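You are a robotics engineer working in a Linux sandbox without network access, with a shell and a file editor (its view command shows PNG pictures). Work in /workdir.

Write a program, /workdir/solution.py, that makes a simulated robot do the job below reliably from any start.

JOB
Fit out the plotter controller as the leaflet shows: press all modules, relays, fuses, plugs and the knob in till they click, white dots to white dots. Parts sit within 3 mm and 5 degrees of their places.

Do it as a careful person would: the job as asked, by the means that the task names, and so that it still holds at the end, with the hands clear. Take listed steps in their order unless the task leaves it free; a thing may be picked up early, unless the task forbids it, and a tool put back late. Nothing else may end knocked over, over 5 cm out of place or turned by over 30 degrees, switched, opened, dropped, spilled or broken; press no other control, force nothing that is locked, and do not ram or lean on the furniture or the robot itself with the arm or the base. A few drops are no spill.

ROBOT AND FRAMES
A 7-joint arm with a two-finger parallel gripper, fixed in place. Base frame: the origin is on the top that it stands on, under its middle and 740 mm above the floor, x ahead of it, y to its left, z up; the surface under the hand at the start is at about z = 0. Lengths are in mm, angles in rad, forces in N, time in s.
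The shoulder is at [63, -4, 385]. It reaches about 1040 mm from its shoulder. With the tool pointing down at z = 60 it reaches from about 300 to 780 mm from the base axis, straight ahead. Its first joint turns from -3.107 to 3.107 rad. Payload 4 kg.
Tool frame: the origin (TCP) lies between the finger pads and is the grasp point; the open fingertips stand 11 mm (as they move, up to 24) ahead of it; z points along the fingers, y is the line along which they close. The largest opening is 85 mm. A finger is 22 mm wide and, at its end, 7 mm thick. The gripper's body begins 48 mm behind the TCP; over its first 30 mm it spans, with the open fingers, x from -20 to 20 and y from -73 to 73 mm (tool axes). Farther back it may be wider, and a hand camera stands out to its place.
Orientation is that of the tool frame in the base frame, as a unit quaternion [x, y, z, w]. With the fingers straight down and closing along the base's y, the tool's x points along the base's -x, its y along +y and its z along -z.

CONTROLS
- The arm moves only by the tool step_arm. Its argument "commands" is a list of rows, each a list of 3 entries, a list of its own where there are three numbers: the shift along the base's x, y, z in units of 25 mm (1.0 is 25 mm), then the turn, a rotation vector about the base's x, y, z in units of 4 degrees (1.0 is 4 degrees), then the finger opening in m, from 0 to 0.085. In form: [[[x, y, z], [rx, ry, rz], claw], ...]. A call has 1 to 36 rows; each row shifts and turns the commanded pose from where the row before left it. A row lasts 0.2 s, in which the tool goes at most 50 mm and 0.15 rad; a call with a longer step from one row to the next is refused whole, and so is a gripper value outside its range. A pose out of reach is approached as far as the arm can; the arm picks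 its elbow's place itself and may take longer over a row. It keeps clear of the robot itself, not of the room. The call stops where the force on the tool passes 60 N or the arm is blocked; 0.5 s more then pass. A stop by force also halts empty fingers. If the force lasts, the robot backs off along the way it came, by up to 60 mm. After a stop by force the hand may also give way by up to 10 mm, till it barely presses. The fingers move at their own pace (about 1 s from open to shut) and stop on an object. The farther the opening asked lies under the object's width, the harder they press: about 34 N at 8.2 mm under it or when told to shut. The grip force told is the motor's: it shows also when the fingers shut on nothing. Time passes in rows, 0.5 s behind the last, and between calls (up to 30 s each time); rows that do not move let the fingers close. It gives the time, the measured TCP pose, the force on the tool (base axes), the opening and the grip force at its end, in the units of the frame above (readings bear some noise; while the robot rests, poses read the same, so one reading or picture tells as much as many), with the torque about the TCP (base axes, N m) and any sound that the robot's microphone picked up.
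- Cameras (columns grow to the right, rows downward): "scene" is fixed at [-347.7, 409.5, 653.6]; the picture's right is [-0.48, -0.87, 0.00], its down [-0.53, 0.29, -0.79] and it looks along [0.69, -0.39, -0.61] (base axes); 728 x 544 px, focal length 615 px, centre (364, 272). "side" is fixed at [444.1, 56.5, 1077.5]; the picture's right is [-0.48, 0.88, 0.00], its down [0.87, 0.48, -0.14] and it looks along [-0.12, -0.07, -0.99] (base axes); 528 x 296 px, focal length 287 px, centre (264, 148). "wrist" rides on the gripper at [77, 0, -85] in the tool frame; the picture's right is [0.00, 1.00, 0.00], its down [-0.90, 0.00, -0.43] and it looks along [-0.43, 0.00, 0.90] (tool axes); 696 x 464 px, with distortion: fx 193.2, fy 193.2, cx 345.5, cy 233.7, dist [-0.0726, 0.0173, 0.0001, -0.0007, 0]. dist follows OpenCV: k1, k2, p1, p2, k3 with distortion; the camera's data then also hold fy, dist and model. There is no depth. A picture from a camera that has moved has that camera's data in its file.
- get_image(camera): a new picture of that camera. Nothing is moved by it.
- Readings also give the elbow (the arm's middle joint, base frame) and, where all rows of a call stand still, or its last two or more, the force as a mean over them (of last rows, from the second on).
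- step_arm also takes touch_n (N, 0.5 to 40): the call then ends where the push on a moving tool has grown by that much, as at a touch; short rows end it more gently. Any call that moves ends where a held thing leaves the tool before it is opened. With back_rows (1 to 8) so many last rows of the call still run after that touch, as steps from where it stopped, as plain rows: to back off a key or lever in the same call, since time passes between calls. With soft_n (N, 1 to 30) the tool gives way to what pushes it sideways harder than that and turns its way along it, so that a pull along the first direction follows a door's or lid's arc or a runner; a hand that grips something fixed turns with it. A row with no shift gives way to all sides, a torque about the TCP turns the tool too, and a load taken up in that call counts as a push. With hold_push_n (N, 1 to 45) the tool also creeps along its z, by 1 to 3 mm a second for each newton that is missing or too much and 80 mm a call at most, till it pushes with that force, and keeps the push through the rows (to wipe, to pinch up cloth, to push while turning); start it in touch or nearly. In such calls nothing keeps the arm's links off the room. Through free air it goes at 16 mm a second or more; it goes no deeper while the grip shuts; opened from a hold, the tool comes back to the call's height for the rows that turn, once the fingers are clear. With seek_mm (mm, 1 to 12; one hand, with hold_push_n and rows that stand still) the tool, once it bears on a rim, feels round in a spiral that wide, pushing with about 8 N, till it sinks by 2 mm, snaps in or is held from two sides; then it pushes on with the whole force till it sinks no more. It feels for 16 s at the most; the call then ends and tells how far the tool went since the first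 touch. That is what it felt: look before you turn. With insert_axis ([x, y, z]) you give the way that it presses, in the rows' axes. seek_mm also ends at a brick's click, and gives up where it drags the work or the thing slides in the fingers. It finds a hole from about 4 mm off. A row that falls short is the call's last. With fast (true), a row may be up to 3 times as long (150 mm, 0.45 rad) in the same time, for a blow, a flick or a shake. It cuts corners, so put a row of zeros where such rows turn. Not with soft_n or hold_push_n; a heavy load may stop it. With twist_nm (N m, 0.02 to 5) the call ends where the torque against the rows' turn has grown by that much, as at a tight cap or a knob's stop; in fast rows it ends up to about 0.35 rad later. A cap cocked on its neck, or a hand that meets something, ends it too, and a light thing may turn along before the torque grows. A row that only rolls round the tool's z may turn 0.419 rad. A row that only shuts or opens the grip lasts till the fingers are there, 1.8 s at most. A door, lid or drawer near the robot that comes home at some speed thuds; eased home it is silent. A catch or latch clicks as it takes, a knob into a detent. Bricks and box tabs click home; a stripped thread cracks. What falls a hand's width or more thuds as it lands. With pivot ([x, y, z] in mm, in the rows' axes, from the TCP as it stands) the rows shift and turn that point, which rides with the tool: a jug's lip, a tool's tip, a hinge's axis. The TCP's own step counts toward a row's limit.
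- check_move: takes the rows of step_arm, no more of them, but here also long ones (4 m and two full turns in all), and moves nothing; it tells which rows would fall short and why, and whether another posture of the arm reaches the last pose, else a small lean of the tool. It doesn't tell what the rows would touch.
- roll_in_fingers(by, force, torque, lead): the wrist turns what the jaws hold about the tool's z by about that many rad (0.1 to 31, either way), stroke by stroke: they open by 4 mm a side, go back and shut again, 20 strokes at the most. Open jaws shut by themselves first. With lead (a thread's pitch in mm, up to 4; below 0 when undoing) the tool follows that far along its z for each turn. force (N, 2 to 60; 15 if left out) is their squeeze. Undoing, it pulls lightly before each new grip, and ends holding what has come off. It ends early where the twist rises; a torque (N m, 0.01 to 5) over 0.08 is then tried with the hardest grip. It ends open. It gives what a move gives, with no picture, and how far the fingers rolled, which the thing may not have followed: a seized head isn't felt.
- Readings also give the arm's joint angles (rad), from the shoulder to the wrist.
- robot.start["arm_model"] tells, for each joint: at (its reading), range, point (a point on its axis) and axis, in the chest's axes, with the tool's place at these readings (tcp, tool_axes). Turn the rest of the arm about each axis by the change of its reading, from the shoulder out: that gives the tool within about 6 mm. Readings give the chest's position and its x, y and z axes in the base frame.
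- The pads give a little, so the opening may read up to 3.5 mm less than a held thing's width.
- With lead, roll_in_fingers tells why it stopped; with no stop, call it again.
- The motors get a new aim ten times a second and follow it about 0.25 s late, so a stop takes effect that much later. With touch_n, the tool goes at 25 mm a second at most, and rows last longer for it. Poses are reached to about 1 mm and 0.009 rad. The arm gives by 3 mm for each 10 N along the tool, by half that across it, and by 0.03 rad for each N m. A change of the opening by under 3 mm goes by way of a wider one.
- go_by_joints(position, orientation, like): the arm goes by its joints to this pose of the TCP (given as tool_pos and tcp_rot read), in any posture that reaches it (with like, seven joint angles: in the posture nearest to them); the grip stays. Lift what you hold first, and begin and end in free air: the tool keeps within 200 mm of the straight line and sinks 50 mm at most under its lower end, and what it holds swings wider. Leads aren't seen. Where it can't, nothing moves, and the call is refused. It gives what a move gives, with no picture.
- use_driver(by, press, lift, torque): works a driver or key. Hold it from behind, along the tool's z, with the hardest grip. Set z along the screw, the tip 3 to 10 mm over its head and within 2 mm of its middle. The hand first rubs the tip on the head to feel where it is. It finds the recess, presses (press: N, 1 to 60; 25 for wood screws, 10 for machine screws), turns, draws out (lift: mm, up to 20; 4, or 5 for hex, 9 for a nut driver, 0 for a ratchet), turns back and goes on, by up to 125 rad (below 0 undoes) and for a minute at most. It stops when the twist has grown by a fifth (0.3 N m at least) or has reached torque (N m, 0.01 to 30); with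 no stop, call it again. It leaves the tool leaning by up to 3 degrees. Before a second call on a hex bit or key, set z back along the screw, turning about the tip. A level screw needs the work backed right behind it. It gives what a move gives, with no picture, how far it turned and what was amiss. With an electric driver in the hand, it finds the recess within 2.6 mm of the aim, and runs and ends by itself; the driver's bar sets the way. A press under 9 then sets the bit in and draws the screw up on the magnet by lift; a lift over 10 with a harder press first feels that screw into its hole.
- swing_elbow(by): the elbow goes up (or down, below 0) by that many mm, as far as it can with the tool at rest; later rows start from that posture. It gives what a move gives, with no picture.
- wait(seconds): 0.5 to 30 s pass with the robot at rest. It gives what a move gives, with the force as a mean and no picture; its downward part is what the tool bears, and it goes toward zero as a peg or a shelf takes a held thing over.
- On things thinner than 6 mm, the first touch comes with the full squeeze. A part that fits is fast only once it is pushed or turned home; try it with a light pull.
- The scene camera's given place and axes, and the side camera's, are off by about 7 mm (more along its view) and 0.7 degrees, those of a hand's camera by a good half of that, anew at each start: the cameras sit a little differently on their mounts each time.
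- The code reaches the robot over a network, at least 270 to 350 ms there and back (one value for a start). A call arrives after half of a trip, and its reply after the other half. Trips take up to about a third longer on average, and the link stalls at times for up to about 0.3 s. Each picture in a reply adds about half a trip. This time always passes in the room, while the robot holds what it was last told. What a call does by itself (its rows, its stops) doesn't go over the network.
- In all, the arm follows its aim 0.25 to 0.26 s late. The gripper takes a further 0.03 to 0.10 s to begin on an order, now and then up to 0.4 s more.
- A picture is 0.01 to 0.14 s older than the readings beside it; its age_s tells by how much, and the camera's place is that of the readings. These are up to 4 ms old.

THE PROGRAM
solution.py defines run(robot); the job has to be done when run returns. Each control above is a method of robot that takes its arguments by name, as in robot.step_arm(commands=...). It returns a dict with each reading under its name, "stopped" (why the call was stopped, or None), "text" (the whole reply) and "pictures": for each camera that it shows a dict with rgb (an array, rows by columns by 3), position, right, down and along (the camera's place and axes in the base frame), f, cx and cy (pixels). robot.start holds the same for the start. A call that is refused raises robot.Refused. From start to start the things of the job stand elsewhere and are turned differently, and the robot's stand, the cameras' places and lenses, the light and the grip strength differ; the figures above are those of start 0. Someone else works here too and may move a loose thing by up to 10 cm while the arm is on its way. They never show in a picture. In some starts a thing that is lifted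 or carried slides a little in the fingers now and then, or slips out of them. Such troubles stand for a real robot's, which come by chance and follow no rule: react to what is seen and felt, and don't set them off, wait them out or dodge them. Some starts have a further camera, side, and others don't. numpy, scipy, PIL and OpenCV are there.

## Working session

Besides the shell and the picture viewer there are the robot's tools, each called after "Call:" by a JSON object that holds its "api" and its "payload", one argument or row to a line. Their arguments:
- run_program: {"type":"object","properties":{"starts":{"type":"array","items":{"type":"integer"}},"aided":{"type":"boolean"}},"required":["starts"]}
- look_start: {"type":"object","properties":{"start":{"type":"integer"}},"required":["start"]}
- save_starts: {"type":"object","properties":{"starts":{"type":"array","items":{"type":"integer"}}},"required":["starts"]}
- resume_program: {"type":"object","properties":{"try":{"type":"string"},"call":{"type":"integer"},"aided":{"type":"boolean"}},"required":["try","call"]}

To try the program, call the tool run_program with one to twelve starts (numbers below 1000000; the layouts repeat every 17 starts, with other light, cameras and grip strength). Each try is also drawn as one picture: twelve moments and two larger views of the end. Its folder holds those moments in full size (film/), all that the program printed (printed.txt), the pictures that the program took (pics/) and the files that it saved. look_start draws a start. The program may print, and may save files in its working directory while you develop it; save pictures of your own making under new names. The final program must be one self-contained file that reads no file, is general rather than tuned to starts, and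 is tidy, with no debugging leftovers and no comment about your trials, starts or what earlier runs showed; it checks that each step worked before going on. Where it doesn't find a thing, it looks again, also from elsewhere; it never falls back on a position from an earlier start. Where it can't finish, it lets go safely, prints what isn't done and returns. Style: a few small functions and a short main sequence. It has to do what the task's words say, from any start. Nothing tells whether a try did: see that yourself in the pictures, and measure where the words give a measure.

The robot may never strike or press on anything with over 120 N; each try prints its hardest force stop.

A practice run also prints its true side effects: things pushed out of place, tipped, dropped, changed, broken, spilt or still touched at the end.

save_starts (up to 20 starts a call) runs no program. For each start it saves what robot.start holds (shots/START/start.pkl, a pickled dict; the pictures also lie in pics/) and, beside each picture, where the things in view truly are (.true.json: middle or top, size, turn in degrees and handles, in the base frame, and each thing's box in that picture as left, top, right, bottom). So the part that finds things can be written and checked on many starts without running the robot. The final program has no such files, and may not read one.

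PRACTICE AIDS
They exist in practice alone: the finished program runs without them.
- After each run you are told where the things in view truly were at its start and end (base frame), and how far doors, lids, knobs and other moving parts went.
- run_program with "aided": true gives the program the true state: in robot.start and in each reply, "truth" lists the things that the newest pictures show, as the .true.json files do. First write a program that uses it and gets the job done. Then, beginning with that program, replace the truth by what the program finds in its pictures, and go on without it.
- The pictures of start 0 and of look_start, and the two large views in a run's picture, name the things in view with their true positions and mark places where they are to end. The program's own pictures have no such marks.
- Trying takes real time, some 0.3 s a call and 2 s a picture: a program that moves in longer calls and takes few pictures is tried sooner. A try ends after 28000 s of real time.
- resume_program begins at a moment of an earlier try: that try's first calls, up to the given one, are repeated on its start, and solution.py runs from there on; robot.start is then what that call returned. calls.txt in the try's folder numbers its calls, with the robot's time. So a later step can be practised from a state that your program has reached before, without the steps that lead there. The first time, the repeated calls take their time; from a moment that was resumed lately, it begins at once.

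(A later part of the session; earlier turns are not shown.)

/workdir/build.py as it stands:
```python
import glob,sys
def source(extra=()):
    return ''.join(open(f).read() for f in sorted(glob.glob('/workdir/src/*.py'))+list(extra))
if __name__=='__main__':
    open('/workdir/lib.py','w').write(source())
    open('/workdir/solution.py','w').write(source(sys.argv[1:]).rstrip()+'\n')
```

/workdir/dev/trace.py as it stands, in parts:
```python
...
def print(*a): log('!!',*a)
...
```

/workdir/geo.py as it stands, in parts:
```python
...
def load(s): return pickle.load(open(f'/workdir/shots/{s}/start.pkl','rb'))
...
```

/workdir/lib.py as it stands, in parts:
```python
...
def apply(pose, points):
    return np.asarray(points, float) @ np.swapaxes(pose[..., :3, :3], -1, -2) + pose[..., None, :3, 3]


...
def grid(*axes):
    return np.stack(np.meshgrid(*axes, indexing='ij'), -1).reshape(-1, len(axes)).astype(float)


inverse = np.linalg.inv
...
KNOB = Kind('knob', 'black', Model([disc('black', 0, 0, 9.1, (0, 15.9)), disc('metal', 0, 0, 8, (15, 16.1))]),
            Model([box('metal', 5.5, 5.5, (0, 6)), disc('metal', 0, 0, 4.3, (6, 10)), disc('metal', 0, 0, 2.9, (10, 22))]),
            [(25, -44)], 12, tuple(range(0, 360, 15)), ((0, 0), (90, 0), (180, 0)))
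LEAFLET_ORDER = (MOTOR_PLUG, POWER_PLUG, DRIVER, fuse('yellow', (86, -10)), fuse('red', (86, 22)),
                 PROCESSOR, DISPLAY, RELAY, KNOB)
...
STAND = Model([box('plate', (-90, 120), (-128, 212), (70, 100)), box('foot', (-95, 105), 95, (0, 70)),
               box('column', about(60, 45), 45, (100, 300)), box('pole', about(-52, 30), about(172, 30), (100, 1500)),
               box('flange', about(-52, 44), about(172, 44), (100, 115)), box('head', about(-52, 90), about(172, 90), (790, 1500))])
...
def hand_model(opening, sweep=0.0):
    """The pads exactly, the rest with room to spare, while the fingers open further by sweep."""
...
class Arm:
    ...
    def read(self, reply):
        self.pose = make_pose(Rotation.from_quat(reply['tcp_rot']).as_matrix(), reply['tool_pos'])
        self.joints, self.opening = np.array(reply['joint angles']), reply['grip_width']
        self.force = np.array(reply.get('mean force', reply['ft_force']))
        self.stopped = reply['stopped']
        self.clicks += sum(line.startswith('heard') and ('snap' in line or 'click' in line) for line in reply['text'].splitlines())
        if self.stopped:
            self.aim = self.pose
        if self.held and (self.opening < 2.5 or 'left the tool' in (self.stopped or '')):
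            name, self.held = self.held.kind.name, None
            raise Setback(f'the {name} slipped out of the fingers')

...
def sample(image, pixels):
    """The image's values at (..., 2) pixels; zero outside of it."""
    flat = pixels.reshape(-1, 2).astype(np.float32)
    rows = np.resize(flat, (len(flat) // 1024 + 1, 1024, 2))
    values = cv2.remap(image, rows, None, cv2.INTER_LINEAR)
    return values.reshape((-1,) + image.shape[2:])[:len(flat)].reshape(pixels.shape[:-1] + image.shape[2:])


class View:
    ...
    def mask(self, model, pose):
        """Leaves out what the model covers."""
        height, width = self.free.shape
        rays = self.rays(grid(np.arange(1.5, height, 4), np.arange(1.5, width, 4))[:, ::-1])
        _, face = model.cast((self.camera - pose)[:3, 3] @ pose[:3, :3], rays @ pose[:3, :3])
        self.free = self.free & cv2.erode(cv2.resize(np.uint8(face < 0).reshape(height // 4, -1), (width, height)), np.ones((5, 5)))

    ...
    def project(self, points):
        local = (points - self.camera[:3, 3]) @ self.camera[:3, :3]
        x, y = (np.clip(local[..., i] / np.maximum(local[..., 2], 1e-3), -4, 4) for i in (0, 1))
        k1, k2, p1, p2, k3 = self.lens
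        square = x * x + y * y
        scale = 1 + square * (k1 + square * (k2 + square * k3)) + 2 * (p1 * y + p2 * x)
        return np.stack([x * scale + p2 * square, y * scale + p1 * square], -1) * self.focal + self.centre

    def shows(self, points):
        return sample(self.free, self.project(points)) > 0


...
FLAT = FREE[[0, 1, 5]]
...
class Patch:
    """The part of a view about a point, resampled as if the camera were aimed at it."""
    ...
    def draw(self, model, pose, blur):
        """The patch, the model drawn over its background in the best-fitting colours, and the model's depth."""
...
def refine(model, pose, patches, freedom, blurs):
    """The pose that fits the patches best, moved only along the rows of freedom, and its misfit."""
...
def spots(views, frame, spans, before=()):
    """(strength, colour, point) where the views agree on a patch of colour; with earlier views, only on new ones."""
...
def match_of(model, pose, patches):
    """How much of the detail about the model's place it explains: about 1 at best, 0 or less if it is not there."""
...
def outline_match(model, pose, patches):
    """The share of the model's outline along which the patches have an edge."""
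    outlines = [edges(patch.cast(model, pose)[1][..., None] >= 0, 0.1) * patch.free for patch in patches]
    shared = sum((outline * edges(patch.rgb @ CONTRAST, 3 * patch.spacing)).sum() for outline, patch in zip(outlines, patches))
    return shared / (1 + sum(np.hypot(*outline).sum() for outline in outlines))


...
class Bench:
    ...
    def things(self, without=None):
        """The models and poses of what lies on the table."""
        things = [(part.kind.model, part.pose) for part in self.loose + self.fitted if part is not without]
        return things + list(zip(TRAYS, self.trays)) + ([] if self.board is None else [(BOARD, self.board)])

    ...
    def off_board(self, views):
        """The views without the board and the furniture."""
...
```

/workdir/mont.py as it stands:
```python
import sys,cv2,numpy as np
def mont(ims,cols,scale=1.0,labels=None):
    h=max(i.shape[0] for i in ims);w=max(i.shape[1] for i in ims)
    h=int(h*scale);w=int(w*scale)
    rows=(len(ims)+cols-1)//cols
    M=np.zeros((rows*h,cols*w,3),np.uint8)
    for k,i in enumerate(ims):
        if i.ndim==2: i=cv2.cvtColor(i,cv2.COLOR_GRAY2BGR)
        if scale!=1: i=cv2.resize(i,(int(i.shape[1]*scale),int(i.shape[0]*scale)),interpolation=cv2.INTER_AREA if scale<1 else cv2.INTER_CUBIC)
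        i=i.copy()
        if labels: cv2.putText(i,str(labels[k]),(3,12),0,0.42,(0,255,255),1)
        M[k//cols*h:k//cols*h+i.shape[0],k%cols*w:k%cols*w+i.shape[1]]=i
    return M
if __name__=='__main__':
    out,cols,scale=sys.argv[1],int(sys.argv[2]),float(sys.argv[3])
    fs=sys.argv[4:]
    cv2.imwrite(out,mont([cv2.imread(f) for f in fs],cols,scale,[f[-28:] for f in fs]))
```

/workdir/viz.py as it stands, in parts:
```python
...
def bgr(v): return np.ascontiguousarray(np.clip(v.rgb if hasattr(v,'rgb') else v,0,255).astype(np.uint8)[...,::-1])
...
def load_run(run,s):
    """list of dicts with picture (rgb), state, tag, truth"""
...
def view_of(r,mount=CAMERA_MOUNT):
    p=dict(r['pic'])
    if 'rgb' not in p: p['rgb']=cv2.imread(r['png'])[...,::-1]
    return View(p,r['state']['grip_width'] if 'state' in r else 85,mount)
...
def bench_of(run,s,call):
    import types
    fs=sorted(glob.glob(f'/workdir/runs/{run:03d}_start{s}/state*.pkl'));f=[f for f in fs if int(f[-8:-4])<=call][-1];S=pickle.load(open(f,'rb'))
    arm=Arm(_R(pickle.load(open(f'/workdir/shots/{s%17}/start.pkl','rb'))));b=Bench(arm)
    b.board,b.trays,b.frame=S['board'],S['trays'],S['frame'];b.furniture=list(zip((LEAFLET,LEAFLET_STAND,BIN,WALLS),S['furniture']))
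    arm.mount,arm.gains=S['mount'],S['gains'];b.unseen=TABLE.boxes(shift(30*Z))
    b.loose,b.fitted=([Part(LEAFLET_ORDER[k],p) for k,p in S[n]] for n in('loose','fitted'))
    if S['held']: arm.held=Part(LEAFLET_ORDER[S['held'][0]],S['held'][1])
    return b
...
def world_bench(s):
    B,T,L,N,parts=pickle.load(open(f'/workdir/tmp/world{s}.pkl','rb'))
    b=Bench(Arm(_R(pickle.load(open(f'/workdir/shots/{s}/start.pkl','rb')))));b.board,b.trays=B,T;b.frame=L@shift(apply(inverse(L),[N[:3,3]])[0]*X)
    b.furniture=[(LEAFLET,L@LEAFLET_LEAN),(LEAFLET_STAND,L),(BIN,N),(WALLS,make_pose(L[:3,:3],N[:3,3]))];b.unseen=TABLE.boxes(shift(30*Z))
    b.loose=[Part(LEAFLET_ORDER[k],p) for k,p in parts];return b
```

```bash
cd /workdir; for s in 22 28 12; do echo "=== $s"; grep -v '^    #' runs/019_start$s/log.txt | grep -n -E '^!!|knob|inspect black|CRASH|^cpu|survey' | cut -c1-170 | head -60; done
```

```text
=== 22
4:>> survey
37:>> inspect black [646. 149.   4.]
39:  rec 3 knob [647.3 137.4  18.1] yaw 34.3 up [-0.  1.  0.] m 0.51 lead 3.0 2.5 TRUE grey display module [658.0, 143.0, 17.0] 35.0 0
40:>> inspect black [ 153. -166.   20.]
42:  rec 3 knob [ 177.  -157.3    3.3] yaw -15.3 up [0.15 0.47 0.87] m 0.36 lead 4.4 2.5 TRUE none
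43:  rec 4 knob [ 174.9 -160.2    7.3] yaw 159.3 up [-0.16 -0.3   0.94] m 0.45 lead 2.1 3.8 TRUE none
44:  rec 5 knob [ 173.4 -160.7    8. ] yaw -4.5 up [0. 0. 1.] m 0.39 lead 1.0 4.3 TRUE none
45:>> inspect black [ -72. -464.    4.]
47:  rec 3 knob [ -72.2 -474.8   17. ] yaw -30.8 up [-0.  0. -1.] m 0.11 lead 1.0 2.3 TRUE none
48:>> inspect black [-194. -251.   20.]
50:  rec 3 knob [-202.5 -224.9  -18.1] yaw -48.5 up [-0.68  0.53 -0.5 ] m 0.19 lead 0.8 2.4 TRUE none
51:>> inspect black [642. 205.   4.]
53:  rec 3 knob [639.7 204.3   9.1] yaw 131.2 up [0. 1. 0.] m 0.83 lead 5.6 2.4 TRUE none
237:== knob [639.7 204.3   9.1] yaw 131.2 up [0. 1. 0.] m 0.83 lead 5.6
241:>> pick knob
242:!! the knob is no longer where it was
244:>> inspect black [511. 370.  20.]
246:  rec 3 knob [513.9 372.6  -2.2] yaw -118.2 up [ 0.29 -0.05  0.96] m -0.28 lead inf 2.7 TRUE none
247:>> inspect black [640. 205.   4.]
249:  rec 3 knob [639.8 204.3   9.1] yaw 131.3 up [-0.  1.  0.] m 0.79 lead 3.7 3.2 TRUE none
250:== knob [639.8 204.3   9.1] yaw 131.3 up [-0.  1.  0.] m 0.79 lead 3.7
254:>> pick knob
255:!! the knob is no longer where it was
257:>> inspect black [640. 206.   4.]
259:  rec 3 knob [639.7 204.3   9.1] yaw 132.3 up [-0.  1.  0.] m 0.83 lead 5.4 2.8 TRUE none
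260:== knob [639.7 204.3   9.1] yaw 132.3 up [-0.  1.  0.] m 0.83 lead 5.4
264:>> pick knob
265:!! the knob is no longer where it was
267:>> inspect black [639. 206.   4.]
269:  rec 3 knob [639.7 204.3   9.1] yaw 131.8 up [-0.  1.  0.] m 0.79 lead 4.2 2.7 TRUE none
270:== knob [639.7 204.3   9.1] yaw 131.8 up [-0.  1.  0.] m 0.79 lead 4.2
274:>> pick knob
275:!! the knob is no longer where it was
277:>> inspect black [640. 204.   4.]
279:  rec 3 knob [639.8 204.3   9.1] yaw 131.5 up [-0.  1.  0.] m 0.80 lead 4.4 2.8 TRUE none
280:== knob [639.8 204.3   9.1] yaw 131.5 up [-0.  1.  0.] m 0.80 lead 4.4
284:>> pick knob
285:!! the knob is no longer where it was
287:>> inspect black [640. 204.   4.]
289:  rec 3 knob [639.9 204.2   9.1] yaw 132.1 up [0. 1. 0.] m 0.80 lead 5.0 2.2 TRUE none
290:== knob [639.9 204.2   9.1] yaw 132.1 up [0. 1. 0.] m 0.80 lead 5.0
294:>> pick knob
295:!! the knob is no longer where it was
297:>> inspect black [639. 206.   4.]
299:  rec 3 knob [639.7 204.4   9.1] yaw 131.8 up [0. 1. 0.] m 0.81 lead 5.1 2.2 TRUE none
300:== knob [639.7 204.4   9.1] yaw 131.8 up [0. 1. 0.] m 0.81 lead 5.1
304:>> pick knob
305:!! the knob is no longer where it was
306:!! Not fitted: 1 x knob
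307:cpu 296 real 2376
=== 28
4:>> survey
36:>> inspect black [329. 402.  20.]
38:  rec 3 knob [338.5 392.   18.1] yaw 59.5 up [0. 1. 0.] m 0.38 lead 4.5 3.2 TRUE grey display module [334.0, 402.0, 17.0] 151.0 0
39:>> inspect black [240. -22.  20.]
41:  rec 3 knob [236.1   9.    8.1] yaw 17.0 up [0. 0. 1.] m 0.29 lead 0.9 2.4 TRUE none
42:>> inspect black [255. 329.  12.]
44:  rec 3 knob [264.2 340.4  17. ] yaw -18.1 up [-0. -0.  1.] m -0.13 lead 23.5 2.7 TRUE none
45:>> inspect black [299. 310.  20.]
47:  rec 3 knob [294.9 295.9  18.1] yaw 102.4 up [0. 1. 0.] m 0.12 lead 0.8 2.3 TRUE none
48:>> inspect black [ 310. -333.   20.]
50:  rec 3 knob [ 325.6 -313.6   -2.1] yaw 144.1 up [ 0.65  0.63 -0.43] m 0.24 lead 0.3 2.5 TRUE none
51:>> inspect black [259.  26.   4.]
53:  rec 3 knob [237.2  10.1   9.1] yaw -87.7 up [0. 1. 0.] m 0.58 lead 1.3 2.7 TRUE none
54:  rec 4 knob [237.2  10.3   9.1] yaw 90.1 up [-0.  1.  0.] m 0.48 lead 1.7 3.6 TRUE none
55:  rec 5 knob [237.2  10.3   9.1] yaw 90.3 up [0. 1. 0.] m 0.51 lead 1.1 3.8 TRUE none
56:>> inspect black [  -3. -120.   12.]
58:  rec 3 knob [ -13.4 -102.7    9.1] yaw -102.4 up [-0.  1.  0.] m 0.61 lead 1.0 2.3 TRUE none
61:>> inspect black [310.  19.  12.]
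63:  rec 3 knob [309.3  19.3   7.1] yaw -0.0 up [ 0.04  0.97 -0.23] m 0.68 lead 1.6 2.6 TRUE none
64:  rec 4 knob [309.5  19.2   6.7] yaw 1.4 up [-0.08  0.98 -0.17] m 0.64 lead 2.1 3.1 TRUE none
65:  rec 5 knob [309.6  19.1   7. ] yaw -5.0 up [ 0.62 -0.77  0.1 ] m 0.61 lead 2.0 4.2 TRUE none
113:!! the power plug slipped out of the fingers
278:>> inspect black [118. 349.  20.]
280:  rec 3 knob [136.7 335.8  18.1] yaw -175.0 up [-0.  1.  0.] m 0.13 lead 1.9 2.1 TRUE none
283:>> inspect black [395. 169.  12.]
286:  rec 3 knob [389.9 180.8  29.1] yaw -3.2 up [0. 1. 0.] m 0.20 lead 3.0 2.3 TRUE blue relay [390.0, 173.0, 33.0] 5.0 0
287:  rec 3 knob [394.2 183.4  44.1] yaw -13.1 up [0. 1. 0.] m 0.06 lead 0.8 2.6 TRUE blue relay [390.0, 173.0, 33.0] 5.0 0
288:>> inspect black [430. 176.  12.]
291:  rec 3 knob [439.7 174.5  23.8] yaw -99.6 up [-0.26  0.96 -0.13] m 0.21 lead 0.6 2.8 TRUE blue relay [422.0, 176.0, 33.0] 5.0 0
292:  rec 3 knob [441.4 188.9  52. ] yaw 1.8 up [0. 0. 1.] m -0.07 lead 1.1 2.5 TRUE blue relay [422.0, 176.0, 33.0] 5.0 0
293:>> inspect black [404. 264.  12.]
296:  rec 3 knob [404.6 279.   10.1] yaw 132.4 up [-0.04  0.99 -0.15] m 0.13 lead 10.3 2.4 TRUE orange power plug [410.0, 273.0, 34.0] 6.0 0
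297:  rec 3 knob [415.5 277.5  43.1] yaw 49.5 up [-0. -0.  1.] m 0.08 lead 9.3 2.4 TRUE orange power plug [410.0, 273.0, 34.0] 6.0 0
298:>> inspect black [267. 247.  44.]
301:  rec 3 knob [255.2 243.4  29.1] yaw -150.0 up [-0.  1.  0.] m 0.21 lead 2.2 2.5 TRUE green motor plug [245.0, 257.0, 34.0] 5.0 0
302:  rec 3 knob [266.9 232.3  52. ] yaw 12.8 up [ 0.  0. -1.] m 0.44 lead 7.8 2.4 TRUE purple driver module [249.0, 213.0, 33.0] 6.0 0
303:  rec 4 knob [267.3 233.3  52. ] yaw 2.9 up [-0.  0. -1.] m 0.24 lead 2.0 3.2 TRUE purple driver module [249.0, 213.0, 33.0] 6.0 0
304:>> survey
305:>> inspect black [257. 524.  20.]
307:  rec 3 knob [283.6 482.4   9.1] yaw 17.2 up [-0.  1. -0.] m 0.00 lead 0.0 2.3 TRUE none
308:>> inspect black [ 271. -308.   12.]
310:  rec 3 knob [ 276.6 -333.4    9.1] yaw -144.3 up [-0.  1.  0.] m 0.12 lead 0.2 2.2 TRUE none
311:>> inspect black [224.  69.  20.]
313:  rec 3 knob [238.4  62.2   7.9] yaw 28.3 up [0.16 0.78 0.61] m -0.16 lead 4.7 2.8 TRUE none
314:>> inspect black [ 240. -361.   20.]
316:  rec 3 knob [ 260.1 -358.1    9.1] yaw -12.5 up [0. 1. 0.] m 0.06 lead 0.8 2.4 TRUE none
317:>> inspect black [432. 466.  12.]
319:  rec 3 knob [447.9 470.8   9.1] yaw -123.9 up [0. 1. 0.] m 0.09 lead 7.4 2.5 TRUE none
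320:>> inspect black [400. 361.  20.]
322:  rec 3 knob [387.8 337.7  18.1] yaw 153.5 up [0. 1. 0.] m 0.10 lead 3.2 2.2 TRUE none
325:>> inspect black [ 309. -111.   12.]
327:  rec 3 knob [ 309.6 -108.6    8. ] yaw -1.4 up [ 0.  0. -1.] m 0.48 lead 1.2 2.5 TRUE none
328:  rec 4 knob [ 309.5 -107.2    8.1] yaw -5.7 up [-0.  0. -1.] m 0.54 lead 1.6 3.3 TRUE none
329:  rec 5 knob [ 309.8 -107.1    8.1] yaw -0.7 up [ 0.  0. -1.] m 0.50 lead 1.7 3.7 TRUE none
330:>> inspect black [265. -79.   4.]
332:  rec 3 knob [238.1 -49.1   8.1] yaw -177.0 up [-0. -0.  1.] m 0.28 lead 1.3 2.1 TRUE none
333:!! no knob was found
335:>> inspect black [386. -34.   4.]
337:  rec 3 knob [383.9 -31.6   9.1] yaw 177.2 up [-0.  1.  0.] m 0.55 lead 1.2 2.4 TRUE none
338:  rec 4 knob [384.  -31.1   9.1] yaw -178.5 up [0. 1. 0.] m 0.47 lead 0.6 3.1 TRUE none
=== 12
4:>> survey
37:>> inspect black [ 687. -219.   20.]
39:  rec 3 knob [ 674.8 -241.4    3.9] yaw 27.6 up [0.35 0.02 0.93] m 0.11 lead 23.4 2.9 TRUE none
40:>> inspect black [ 712. -165.    4.]
42:  rec 3 knob [ 709.3 -162.5   18.1] yaw 133.3 up [-0.  1.  0.] m 0.33 lead 1.7 3.0 TRUE grey display module [718.0, -171.0, 17.0] 124.0 0
43:>> inspect black [  98. -267.   20.]
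45:  rec 3 knob [  68.5 -264.4    8.1] yaw 11.8 up [-0.  0. -1.] m 0.30 lead 22.0 2.4 TRUE green motor plug [62.0, -259.0, 11.0] -57.0 0
46:>> inspect black [284. 141.  12.]
48:  rec 3 knob [325.6 182.4  35.8] yaw -67.7 up [0.73 0.2  0.65] m 0.45 lead 16.8 2.3 TRUE none
49:  rec 4 knob [342.2 191.1  34.6] yaw 96.0 up [0.1  0.72 0.68] m 0.25 lead 2.4 3.0 TRUE none
50:>> inspect black [374. 140.  20.]
52:  rec 3 knob [369.9 132.1   8.1] yaw -1.9 up [0. 0. 1.] m -0.56 lead inf 2.8 TRUE none
53:>> inspect black [-176. -170.   20.]
55:  rec 3 knob [-233.2 -172.8   17.1] yaw -150.5 up [0. 0. 1.] m -1.28 lead inf 2.3 TRUE none
56:>> inspect black [228. 142.  12.]
58:  rec 3 knob [215.9 142.1   6.7] yaw 71.7 up [0.17 0.48 0.86] m 0.18 lead 4.6 2.4 TRUE none
59:>> inspect black [ 861. -441.   12.]
61:  rec 3 knob [ 864.1 -486.7   13.8] yaw 175.0 up [0.13 0.99 0.08] m -0.52 lead 15.6 2.5 TRUE none
175:!! no way to get at the driver
182:!! no way to get at the driver
189:!! no way to get at the driver
196:!! no way to get at the driver
203:!! no way to get at the driver
210:!! no way to get at the driver
217:!! no way to get at the driver
290:>> survey
327:>> inspect black [ 658. -233.   20.]
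329:  rec 3 knob [ 657.1 -241.1    4. ] yaw 8.5 up [ 0.04 -0.11  0.99] m 0.11 lead 9.6 2.6 TRUE none
330:>> inspect black [535.  31.  20.]
332:  rec 3 knob [533.9  36.5   8.1] yaw 4.0 up [-0.  0.  1.] m -1.14 lead inf 2.4 TRUE none
333:>> inspect black [604. -38.  20.]
335:  rec 3 knob [570.5   9.1 -21.4] yaw -109.3 up [-0.67 -0.23  0.7 ] m -0.12 lead 40.7 2.3 TRUE none
336:>> inspect black [ 586. -224.   20.]
338:  rec 3 knob [ 589.9 -225.4    5.6] yaw -10.5 up [0.31 0.17 0.93] m -0.18 lead 6.6 2.4 TRUE none
339:>> inspect black [571.  22.  20.]
341:  rec 3 knob [570.8  11.7  13. ] yaw -109.6 up [0.26 0.49 0.83] m 0.18 lead 16.1 2.3 TRUE none
344:>> inspect black [ 472. -333.   44.]
347:  rec 3 knob [ 463.1 -326.1   24.4] yaw 4.7 up [-0.2   0.91  0.35] m 0.30 lead 0.5 3.3 TRUE red blade fuse [464.0, -318.0, 33.0] -101.0 1
348:  rec 3 knob [ 478.5 -323.8   33.9] yaw -79.3 up [0.31 0.94 0.12] m 0.24 lead 13.8 3.0 TRUE red blade fuse [464.0, -318.0, 33.0] -101.0 1
349:  rec 4 knob [ 462.8 -318.9   18.9] yaw 3.7 up [ 0.    0.14 -0.99] m 0.34 lead 2.8 4.0 TRUE red blade fuse [464.0, -318.0, 33.0] -101.0 1
350:  rec 5 knob [ 462.9 -317.7   28.1] yaw 2.0 up [-0.  0. -1.] m 0.40 lead 1.7 4.4 TRUE red blade fuse [464.0, -318.0, 33.0] -101.0 1
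351:>> inspect black [ 445. -203.   44.]
354:  rec 3 knob [ 427.1 -197.9   26.6] yaw 7.5 up [-0.25  0.07 -0.97] m 0.24 lead 10.5 2.3 TRUE grey display module [420.0, -203.0, 31.0] -100.0 0
355:  rec 3 knob [ 457.2 -203.3   43.1] yaw 9.6 up [-0.  0. -1.] m 0.20 lead 16.7 2.3 TRUE purple driver module [475.0, -193.0, 33.0] -100.0 1
356:>> inspect black [ 404. -241.   36.]
359:  rec 3 knob [ 406.8 -250.4   29.1] yaw 117.2 up [0. 1. 0.] m 0.19 lead 1.8 2.9 TRUE blue relay [405.0, -276.0, 33.0] -101.0 0
360:  rec 3 knob [ 410.4 -232.    43. ] yaw 7.3 up [-0.  0. -1.] m 0.12 lead 1.7 2.8 TRUE grey display module [420.0, -203.0, 31.0] -100.0 0
361:>> inspect black [ 462. -243.   12.]
364:  rec 3 knob [ 464.4 -234.2   21.4] yaw 168.1 up [-0.07  0.95 -0.31] m 0.38 lead 0.9 2.6 TRUE none
365:  rec 3 knob [ 447.5 -245.5   44.1] yaw 101.4 up [-0.  1.  0.] m -0.07 lead 0.7 2.7 TRUE purple driver module [460.0, -276.0, 33.0] -101.0 1
366:  rec 4 knob [ 463.8 -233.7   19.8] yaw -3.2 up [-0.08 -0.02 -1.  ] m 0.23 lead 2.0 3.6 TRUE none
367:>> survey
368:>> inspect black [225. 142.  12.]
370:  rec 3 knob [212.4 142.2   6. ] yaw -114.2 up [-0.18 -0.48  0.86] m 0.18 lead 9.1 2.2 TRUE none
371:>> inspect black [266. 142.  12.]
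373:  rec 3 knob [228.1 133.7   5.7] yaw 27.4 up [-0.69  0.19  0.7 ] m 0.09 lead 4.6 2.4 TRUE none
374:>> inspect black [ 113. -498.   12.]
376:  rec 3 knob [  79.9 -504.5   17. ] yaw -68.5 up [-0.  0.  1.] m -0.16 lead 1.7 2.0 TRUE none
377:>> inspect black [  52. -518.   20.]
379:  rec 3 knob [  20.9 -532.6    8. ] yaw -8.4 up [ 0. -0.  1.] m -0.05 lead 2.4 2.0 TRUE none
```

```bash
cd /workdir; export OMP_NUM_THREADS=1 OPENBLAS_NUM_THREADS=1; python3 build.py dev/hooks.py dev/trace.py; cat > t2.py <<'EOF'
from viz import *
R=load_run(19,22)
b=bench_of(19,22,99999)
ims=[]
for r in R:
    if r['tag']=='pick knob':
        b=bench_of(19,22,r['call'])
        part=[p for p in b.loose if p.kind is KNOB][0]
        v=view_of(r,b.arm.mount);v.rgb=v.rgb*b.arm.gains
        v.things+=b.things(part)
        m=KNOB.model
        P=[Patch(v,part.middle,m.radius+8,0.5)]
        found,_=refine(m,part.pose,P,FLAT[:2],(1.5,1,1,.7,.7,.5))
        print(r['call'],match_of(m,part.pose,P),match_of(m,found,P),outline_match(m,found,P),(found-part.pose)[:3,3])
        seen,drawn,_=P[0].draw(m,found,0.7)
        ims+=[cv2.resize(bgr(seen),(300,300)),cv2.resize(bgr(drawn),(300,300))]
        last=bgr(v)
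cv2.imwrite('tmp/a.png',np.vstack([np.hstack(ims[:4]),np.pad(last,((0,0),(0,1200-696),(0,0)))]))
EOF
python3 t2.py
```

```text
679 -1.1228653546522596 -1.0591566650020883 -0.0020314825 [ 1.99 -0.56  0.  ]
709 -1.107601688887245 -1.0217871103719403 -0.0013371704 [ 2.72 -0.29  0.  ]
728 -1.7555035239979786 -1.7008505310186997 0.006179835 [ 2.3  -0.01  0.  ]
749 -0.86751562217321 -0.6869514755033669 0.05852979 [ 3.37 -0.75  0.  ]
770 -1.0838415064389957 -1.0072256614287132 0.049366917 [ 1.55 -0.91  0.  ]
792 -1.3382196064402927 -1.1204316153171652 0.0062832995 [3.61 0.56 0.  ]
813 -1.314901674705015 -1.1675326013763725 0.029499471 [2.75 0.35 0.  ]
```

View /workdir/tmp/a.png

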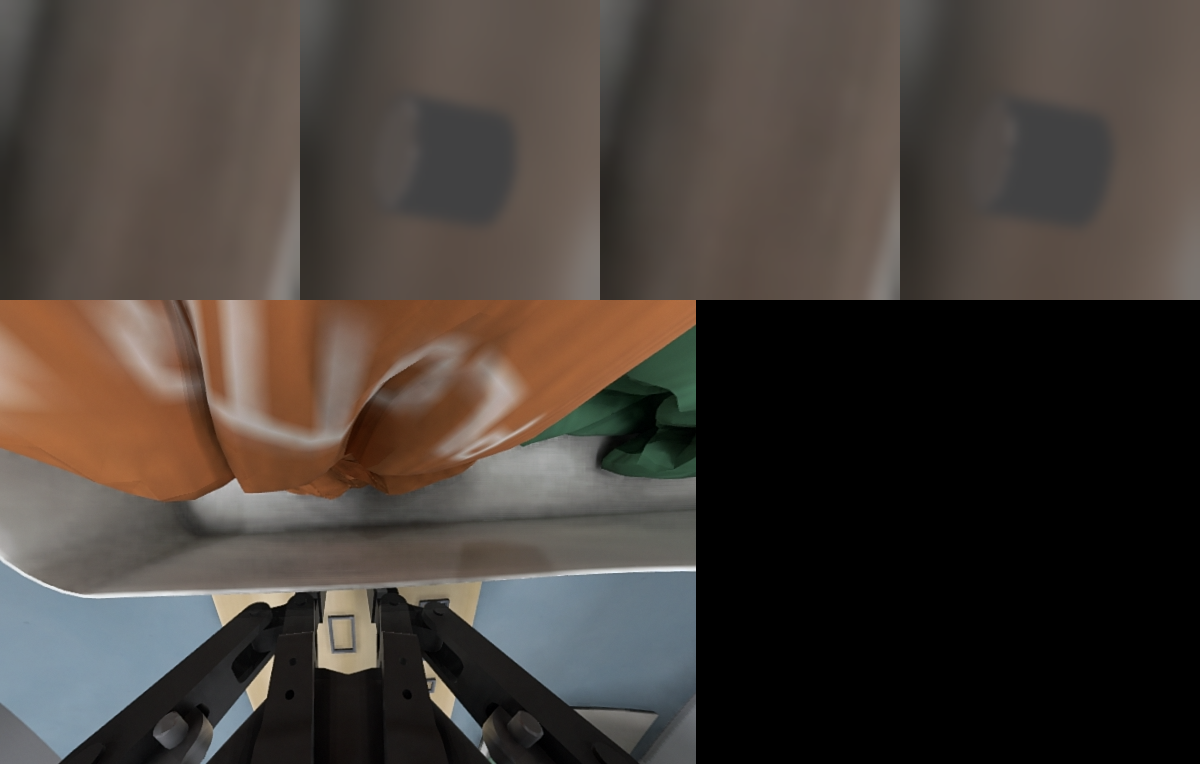

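```bash
cd /workdir; export OMP_NUM_THREADS=1 OPENBLAS_NUM_THREADS=1; cat > t3.py <<'EOF'
from viz import *
import json
for s in range(17):
    B,T,L,N,parts=pickle.load(open(f'/workdir/tmp/world{s}.pkl','rb'))
    k=[p for i,p in parts if LEAFLET_ORDER[i] is KNOB]
    print(s,[(apply(p,[KNOB.model.middle])[0].round(),p[2,:3].round(1)) for p in k])
R=load_run(19,28)
b=bench_of(19,28,99999)
ims=[]
pt=np.array([464,464,8.])
n=0
for r in R:
    if r['tag']=='survey' or r['tag'].startswith('inspect black [432'):
        v=view_of(r,b.arm.mount)
        if v.shows(pt[None])[0] and np.linalg.norm(v.camera[:3,3]-pt)<420:
            u=v.project(pt[None])[0].astype(int)
            im=np.pad(bgr(v),((50,50),(50,50),(0,0)))[u[1]:u[1]+100,u[0]:u[0]+100]
            im=cv2.resize(im,(300,300));cv2.putText(im,f"{r['call']} {r['tag'][:6]}",(3,15),0,.5,(0,0,255))
            ims.append(im)
ims=ims[:12]
cv2.imwrite('tmp/a.png',np.vstack([np.hstack(ims[i:i+4]) for i in (0,4,8)]))
EOF
python3 t3.py
```

```text
0 [(array([131., 241.,  17.]), array([0., 0., 1.]))]
1 [(array([363., -80.,   8.]), array([0., 0., 1.]))]
2 [(array([ 75., 413.,   8.]), array([0., 0., 1.]))]
3 [(array([496., -82.,   8.]), array([0., 0., 1.]))]
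4 [(array([ 613., -254.,   17.]), array([0., 0., 1.]))]
5 [(array([220., 104.,   8.]), array([0., 0., 1.]))]
6 [(array([ 667., -246.,   17.]), array([0., 0., 1.]))]
7 [(array([242., 306.,   8.]), array([0., 0., 1.]))]
8 [(array([-47., 354.,  17.]), array([0., 0., 1.]))]
9 [(array([275., 564.,  17.]), array([0., 0., 1.]))]
10 [(array([168., 400.,  17.]), array([0., 0., 1.]))]
11 [(array([ 93., 213.,   8.]), array([0., 0., 1.]))]
12 [(array([463., -27.,   8.]), array([0., 0., 1.]))]
13 [(array([201., 702.,  17.]), array([0., 0., 1.]))]
14 [(array([ 34., 434.,   8.]), array([0., 0., 1.]))]
15 [(array([324., 211.,   8.]), array([0., 0., 1.]))]
16 [(array([352., 238.,   8.]), array([0., 0., 1.]))]Traceback (most recent call last):
  File "/workdir/t3.py", line 21, in <module>
    cv2.imwrite('tmp/a.png',np.vstack([np.hstack(ims[i:i+4]) for i in (0,4,8)]))
                            ~~~~~~~~~^^^^^^^^^^^^^^^^^^^^^^^^^^^^^^^^^^^^^^^^^^
    return _nx.concatenate(arrs, 0, dtype=dtype, casting=casting)
           ~~~~~~~~~~~~~~~^^^^^^^^^^^^^^^^^^^^^^^^^^^^^^^^^^^^^^^
ValueError: all the input array dimensions except for the concatenation axis must match exactly, but along dimension 1, the array at index 0 has size 1200 and the array at index 2 has size 900
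```

View /workdir/tmp/a.png

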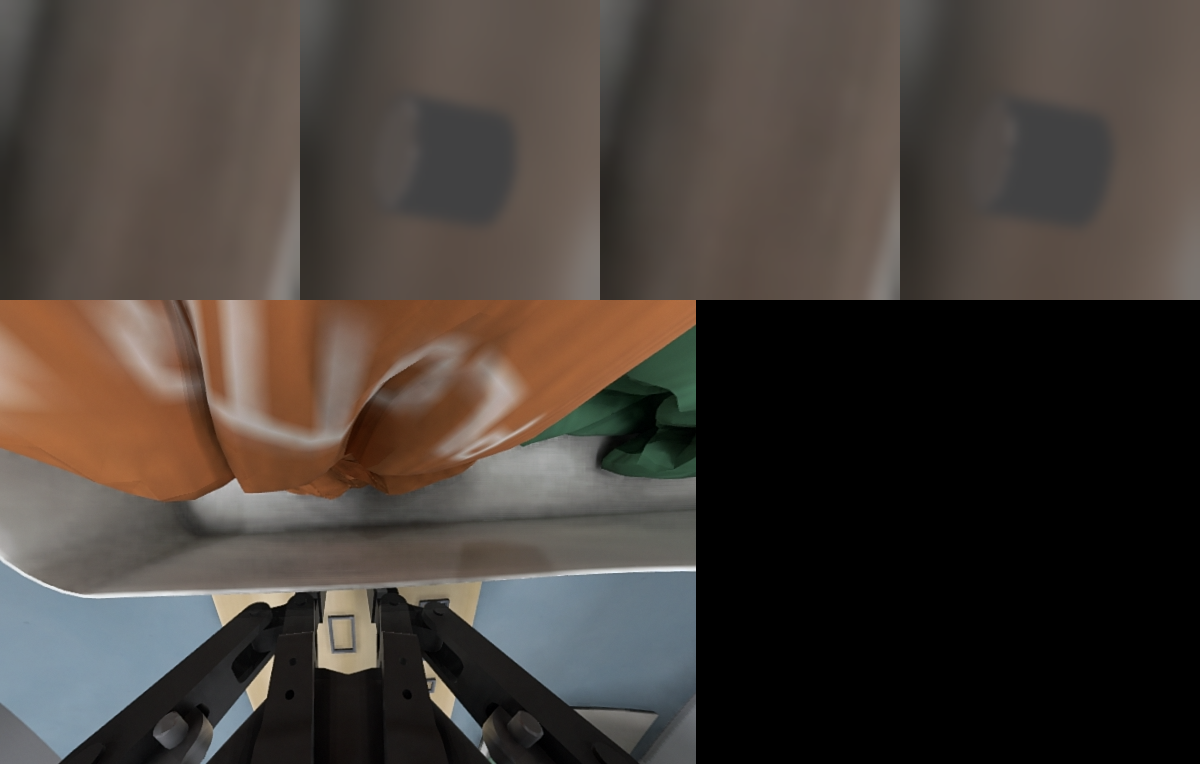

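```bash
cd /workdir; export OMP_NUM_THREADS=1 OPENBLAS_NUM_THREADS=1; cat mont.py; cat > t3.py <<'EOF'
from viz import *
R=load_run(19,28)
b=bench_of(19,28,99999)
ims=[]
pt=np.array([464,464,8.])
n=0
for r in R:
    if r['tag']=='survey' or r['tag'].startswith('inspect black [432'):
        v=view_of(r,b.arm.mount)
        if v.shows(pt[None])[0] and np.linalg.norm(v.camera[:3,3]-pt)<420:
            u=v.project(pt[None])[0].astype(int)
            im=np.pad(bgr(v),((50,50),(50,50),(0,0)))[u[1]:u[1]+100,u[0]:u[0]+100]
            im=cv2.resize(im,(300,300));cv2.putText(im,f"{r['call']} {r['tag'][:6]}",(3,15),0,.5,(0,0,255))
            ims.append(im)
ims=(ims+[0*ims[0]]*12)[:12]
cv2.imwrite('tmp/a.png',np.vstack([np.hstack(ims[i:i+4]) for i in (0,4,8)]))
print(apply(inverse(b.furniture[1][1]),[pt]),apply(inverse(b.frame),[pt]))
EOF
python3 t3.py
```

```text
import sys,cv2,numpy as np
def mont(ims,cols,scale=1.0,labels=None):
    h=max(i.shape[0] for i in ims);w=max(i.shape[1] for i in ims)
    h=int(h*scale);w=int(w*scale)
    rows=(len(ims)+cols-1)//cols
    M=np.zeros((rows*h,cols*w,3),np.uint8)
    for k,i in enumerate(ims):
        if i.ndim==2: i=cv2.cvtColor(i,cv2.COLOR_GRAY2BGR)
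        if scale!=1: i=cv2.resize(i,(int(i.shape[1]*scale),int(i.shape[0]*scale)),interpolation=cv2.INTER_AREA if scale<1 else cv2.INTER_CUBIC)
        i=i.copy()
        if labels: cv2.putText(i,str(labels[k]),(3,12),0,0.42,(0,255,255),1)
        M[k//cols*h:k//cols*h+i.shape[0],k%cols*w:k%cols*w+i.shape[1]]=i
    return M
if __name__=='__main__':
    out,cols,scale=sys.argv[1],int(sys.argv[2]),float(sys.argv[3])
    fs=sys.argv[4:]
    cv2.imwrite(out,mont([cv2.imread(f) for f in fs],cols,scale,[f[-28:] for f in fs]))
[[-243.24  -28.25    8.  ]] [[144.68 -28.25   8.  ]]
```

View /workdir/tmp/a.png

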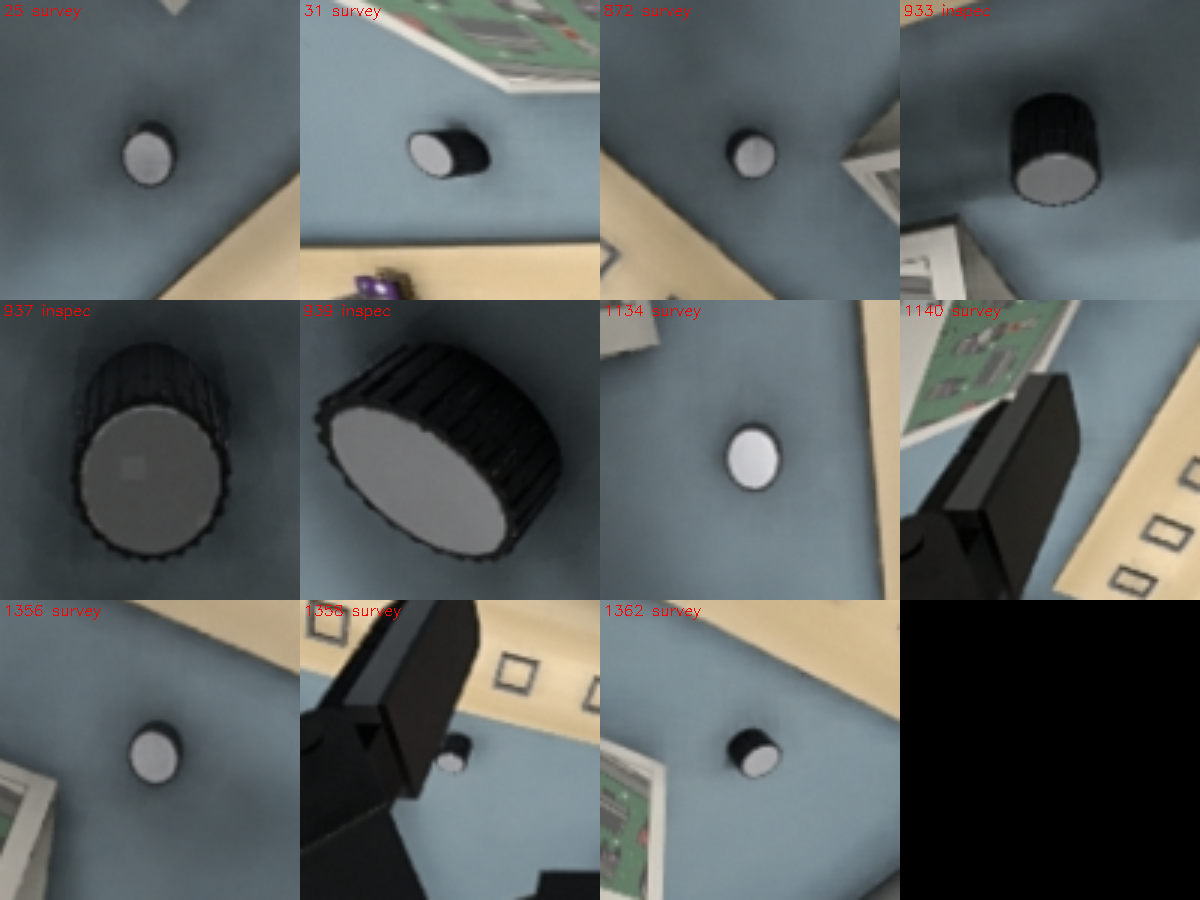

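```bash
cd /workdir; for d in runs/01[0-9]_*; do s=${d##*start}; l=$(grep -m1 '^== knob' $d/log.txt 2>/dev/null); [ -n "$l" ] && echo "$((s%17)) $d $l"; done | sort -n | cut -c1-130; ls runs | tr '\n' ' '; grep -h 'rec . knob' runs/019_start12/log.txt | awk '{for(i=1;i<=NF;i++) if($i=="m" && $(i+1)>0.5) print}' | cut -c1-120
```

```text
0 runs/019_start34 == knob [130.6 240.9  17. ] yaw -10.0 up [-0.  0.  1.] m 0.82 lead 35.5
1 runs/016_start1 == knob [ 667.5 -240.6   17. ] yaw -19.0 up [ 0. -0.  1.] m 0.87 lead 29.1
2 runs/016_start2 == knob [333.8 556.4  17. ] yaw 4.0 up [-0. -0.  1.] m 0.86 lead 63.8
2 runs/019_start19 == knob [333.8 556.3  17. ] yaw 13.4 up [0. 0. 1.] m 0.86 lead 34.5
3 runs/014_start3 == knob [496.  -82.4   8. ] yaw -8.2 up [ 0. -0.  1.] m 0.90 lead 60.4
3 runs/019_start20 == knob [495.7 -82.5   8. ] yaw -4.1 up [-0.  0.  1.] m 0.88 lead 47.4
4 runs/014_start4 == knob [-72.6 258.8  29.7] yaw -179.2 up [-0.05  0.6   0.8 ] m 0.80 lead 9.1
4 runs/016_start4 == knob [ 612.8 -253.8   17. ] yaw 2.2 up [0. 0. 1.] m 0.87 lead 28.3
4 runs/019_start38 == knob [ 613.2 -254.1   17. ] yaw 15.8 up [-0. -0.  1.] m 0.81 lead 31.8
5 runs/016_start5 == knob [639.5 204.8   9.1] yaw 131.0 up [-0.  1.  0.] m 0.74 lead 0.8
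5 runs/019_start22 == knob [639.7 204.3   9.1] yaw 131.2 up [0. 1. 0.] m 0.83 lead 5.6
6 runs/014_start6 == knob [ 523.7 -304.1   16.9] yaw -20.1 up [ 0.34 -0.3  -0.89] m 0.73 lead 4.3
6 runs/019_start23 == knob [ 666.8 -246.1   17. ] yaw 11.5 up [0. 0. 1.] m 0.87 lead 28.3
7 runs/016_start7 == knob [242.  305.7   8. ] yaw 1.7 up [-0. -0.  1.] m 0.86 lead 57.0
8 runs/019_start8 == knob [-46.4 354.   17.1] yaw -12.9 up [-0.  0.  1.] m 0.82 lead 22.6
9 runs/014_start9 == knob [274.7 564.4  17.1] yaw -5.4 up [-0.  0.  1.] m 0.88 lead 32.6
10 runs/014_start10 == knob [167.6 400.4  17. ] yaw -7.9 up [-0.  0.  1.] m 0.85 lead 55.2
10 runs/019_start27 == knob [168.3 400.4  17. ] yaw -3.4 up [-0. -0.  1.] m 0.89 lead 44.8
11 runs/016_start11 == knob [464.  464.2   8. ] yaw -7.8 up [ 0. -0.  1.] m 0.82 lead 43.7
13 runs/016_start13 == knob [201.1 701.8  17. ] yaw -3.8 up [ 0. -0.  1.] m 0.87 lead 44.6
14 runs/019_start14 == knob [391.1 518.3   8. ] yaw 1.7 up [-0.  0.  1.] m 0.87 lead 41.4
15 runs/016_start15 == knob [569.9 112.8  17. ] yaw -28.4 up [ 0. -0.  1.] m 0.85 lead 30.2
16 runs/019_start16 == knob [645.4 368.6  17.1] yaw -4.8 up [-0. -0.  1.] m 0.87 lead 41.5
002_start1 003_start0 004_start13 006_start7 007_start0 007_start1 007_start2 007_start3 007_start4 007_start5 007_start6 007_start7 007_start8 008_start3 008_start4 009_start3 010_start0 010_start1 010_start11 010_start12 010_start13 010_start2 010_start5 010_start7 010_start8 011_start0 011_start1 011_start11 011_start12 011_start13 011_start2 011_start5 011_start7 011_start8 012_start1 012_start7 013_start1 013_start7 014_start10 014_start11 014_start3 014_start4 014_start6 014_start9 015_start6 015_start9 016_start0 016_start1 016_start11 016_start13 016_start15 016_start2 016_start4 016_start5 016_start7 018_start0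 018_start11 018_start13 018_start30 018_start4 018_start47 019_start12 019_start14 019_start16 019_start19 019_start20 019_start22 019_start23 019_start27 019_start28 019_start34 019_start38 019_start8   rec 5 knob [ 199.5 -187.2    9.1] yaw 3.4 up [0. 1. 0.] m 0.54 lead 0.3 5.2 TRUE none
  rec 3 knob [ 266.8 -260.3    9.1] yaw -98.2 up [-0.  1.  0.] m 0.60 lead 1.8 3.5 TRUE none
  rec 4 knob [ 267.6 -260.2    9.1] yaw -96.1 up [0. 1. 0.] m 0.61 lead 0.7 4.2 TRUE none
  rec 5 knob [ 267.1 -260.4    9.1] yaw -93.7 up [0. 1. 0.] m 0.59 lead 0.8 5.1 TRUE none
  rec 3 knob [ 117.  -332.4    6.1] yaw -91.5 up [ 0.04  1.   -0.08] m 0.60 lead 1.4 3.3 TRUE none
  rec 4 knob [ 116.5 -332.9    6.7] yaw -83.0 up [0.75 0.65 0.1 ] m 0.54 lead 1.0 4.1 TRUE none
  rec 5 knob [ 198.3 -260.8    9.1] yaw -89.1 up [-0.  1.  0.] m 0.52 lead 0.0 5.1 TRUE none
```

```bash
cd /workdir; export OMP_NUM_THREADS=1 OPENBLAS_NUM_THREADS=1; cat > t4.py <<'EOF'
from viz import *
def ortho(views,frame,z=8,step=1.0):
    xs,ys=np.arange(0,1070,step),np.arange(-570,170,step)
    pts=np.float32(apply(frame,grid(xs,ys,[z]))).reshape(len(xs),len(ys),3)
    best=np.zeros(pts.shape[:2]);im=np.zeros(pts.shape)
    for v in views:
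        w=v.shows(pts)/np.linalg.norm(pts-v.camera[:3,3],axis=-1)
        m=w>best;im[m]=sample(v.rgb,v.project(pts))[m];best=np.maximum(best,w)
    return bgr(im.transpose(1,0,2)[::-1])
def surveys(run,s):
    R=load_run(run,s);out=[];cur=[]
    for r in R+[dict(tag='')]:
        if r['tag']=='survey' and len(cur)<8: cur.append(r)
        elif cur: out.append(cur);cur=[r] if r['tag']=='survey' else []
    return out
def views_of(run,s,rs):
    b=bench_of(run,s,rs[0]['call']);V=[]
    for r in rs:
        v=view_of(r,b.arm.mount);v.rgb=v.rgb*b.arm.gains;v.things+=b.things();v.mask(STAND,np.eye(4));V.append(v)
    return b,V
if __name__=='__main__':
    run,s,k=map(int,sys.argv[1:4])
    b,V=views_of(run,s,surveys(run,s)[k])
    im=ortho(b.off_board(V),b.frame)
    sp=[x for x in spots(b.off_board(V),b.frame,((0,1070),(-570,170),(4,21))) if x[1]=='black']
    for i,(st,_,p) in enumerate(sp[:30]):
        q=apply(inverse(b.frame),[p])[0];u=(int(q[0]),int(170-q[1]))
        cv2.circle(im,u,18,(0,0,255),1);cv2.putText(im,f'{i}:{st:.2f}',(u[0]+18,u[1]),0,.4,(0,0,255))
    cv2.imwrite('tmp/a.png',im)
EOF
python3 t4.py 19 12 0
```

```text
(no output)
```

View /workdir/tmp/a.png

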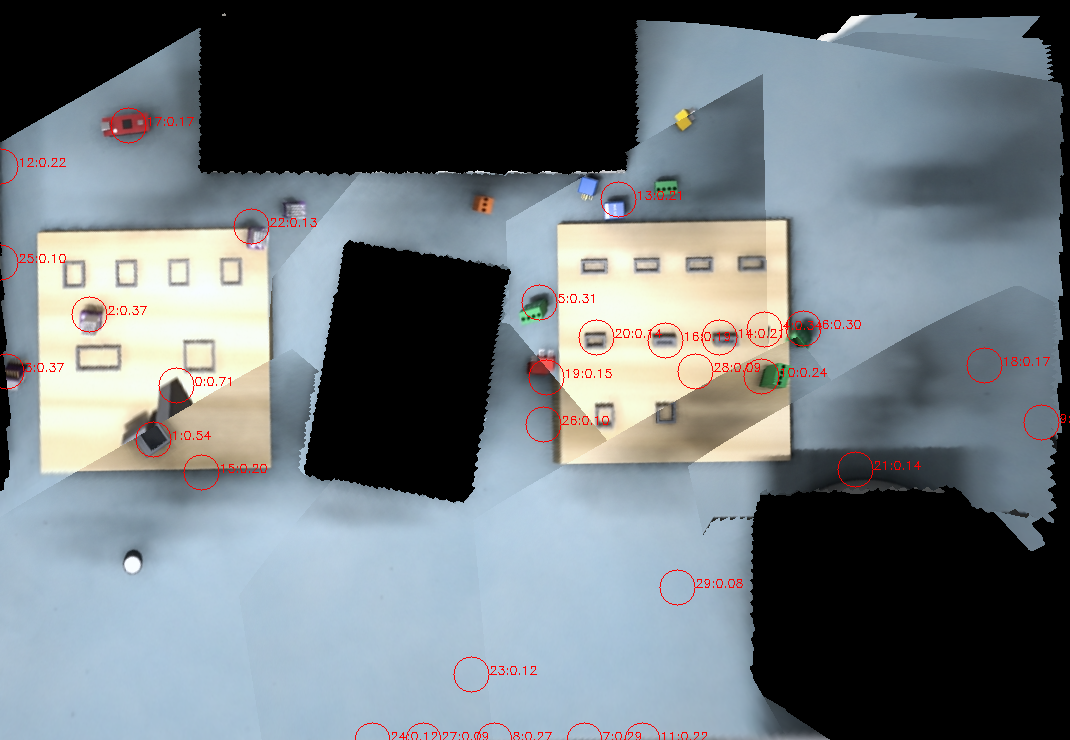

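```bash
cd /workdir; export OMP_NUM_THREADS=1 OPENBLAS_NUM_THREADS=1; cat > t5.py <<'EOF'
from t4 import *
import re,os
KN={0:(130.6,240.9),1:(667.5,-240.6),2:(333.8,556.4),3:(496,-82.4),4:(613,-254),5:(639.6,204.5),6:(666.8,-246.1),7:(242,305.7),8:(-46.4,354),9:(274.7,564.4),10:(168,400.4),11:(464,464),13:(201,701.8),14:(391,518),15:(570,112.8),16:(645.4,368.6)}
KN[12]=apply(bench_of(19,12,9999).frame,[(132,-392,0)])[0,:2]
data=[]
for d in sorted(glob.glob('runs/01[469]_*')):
    run,s=int(d[5:8]),int(d.split('start')[1])
    try: S=surveys(run,s)
    except Exception as e: print(d,e);continue
    for k,rs in enumerate(S[:4]):
        if len(rs)<6: continue
        try: b,V=views_of(run,s,rs)
        except Exception as e: print(d,repr(e));break
        for v,r in zip(V,rs): v.mask(hand_model(r['state']['grip_width']),v.tool)
        V=b.off_board(V)
        for v in V: v.things=[];v.rgb=np.uint8(np.clip(v.rgb,0,255))
        nxt=[f for f in sorted(glob.glob(d+'/state*.pkl')) if int(f[-8:-4])>rs[-1]['call']]
        b2=bench_of(run,s,int(nxt[0][-8:-4])) if nxt else b
        parts=[(LEAFLET_ORDER.index(p.kind),p.pose) for p in b2.loose+b2.fitted]
        pickle.dump((V,b2.frame,b2.trays,parts,np.array(KN[s%17])),open(f'tmp/sv_{run}_{s}_{k}.pkl','wb'))
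EOF
python3 t5.py; ls tmp/sv_* | wc -l; df -h . | tail -1
```

```text
49
/dev/vda        252G  5.1G   77G   7% /
```

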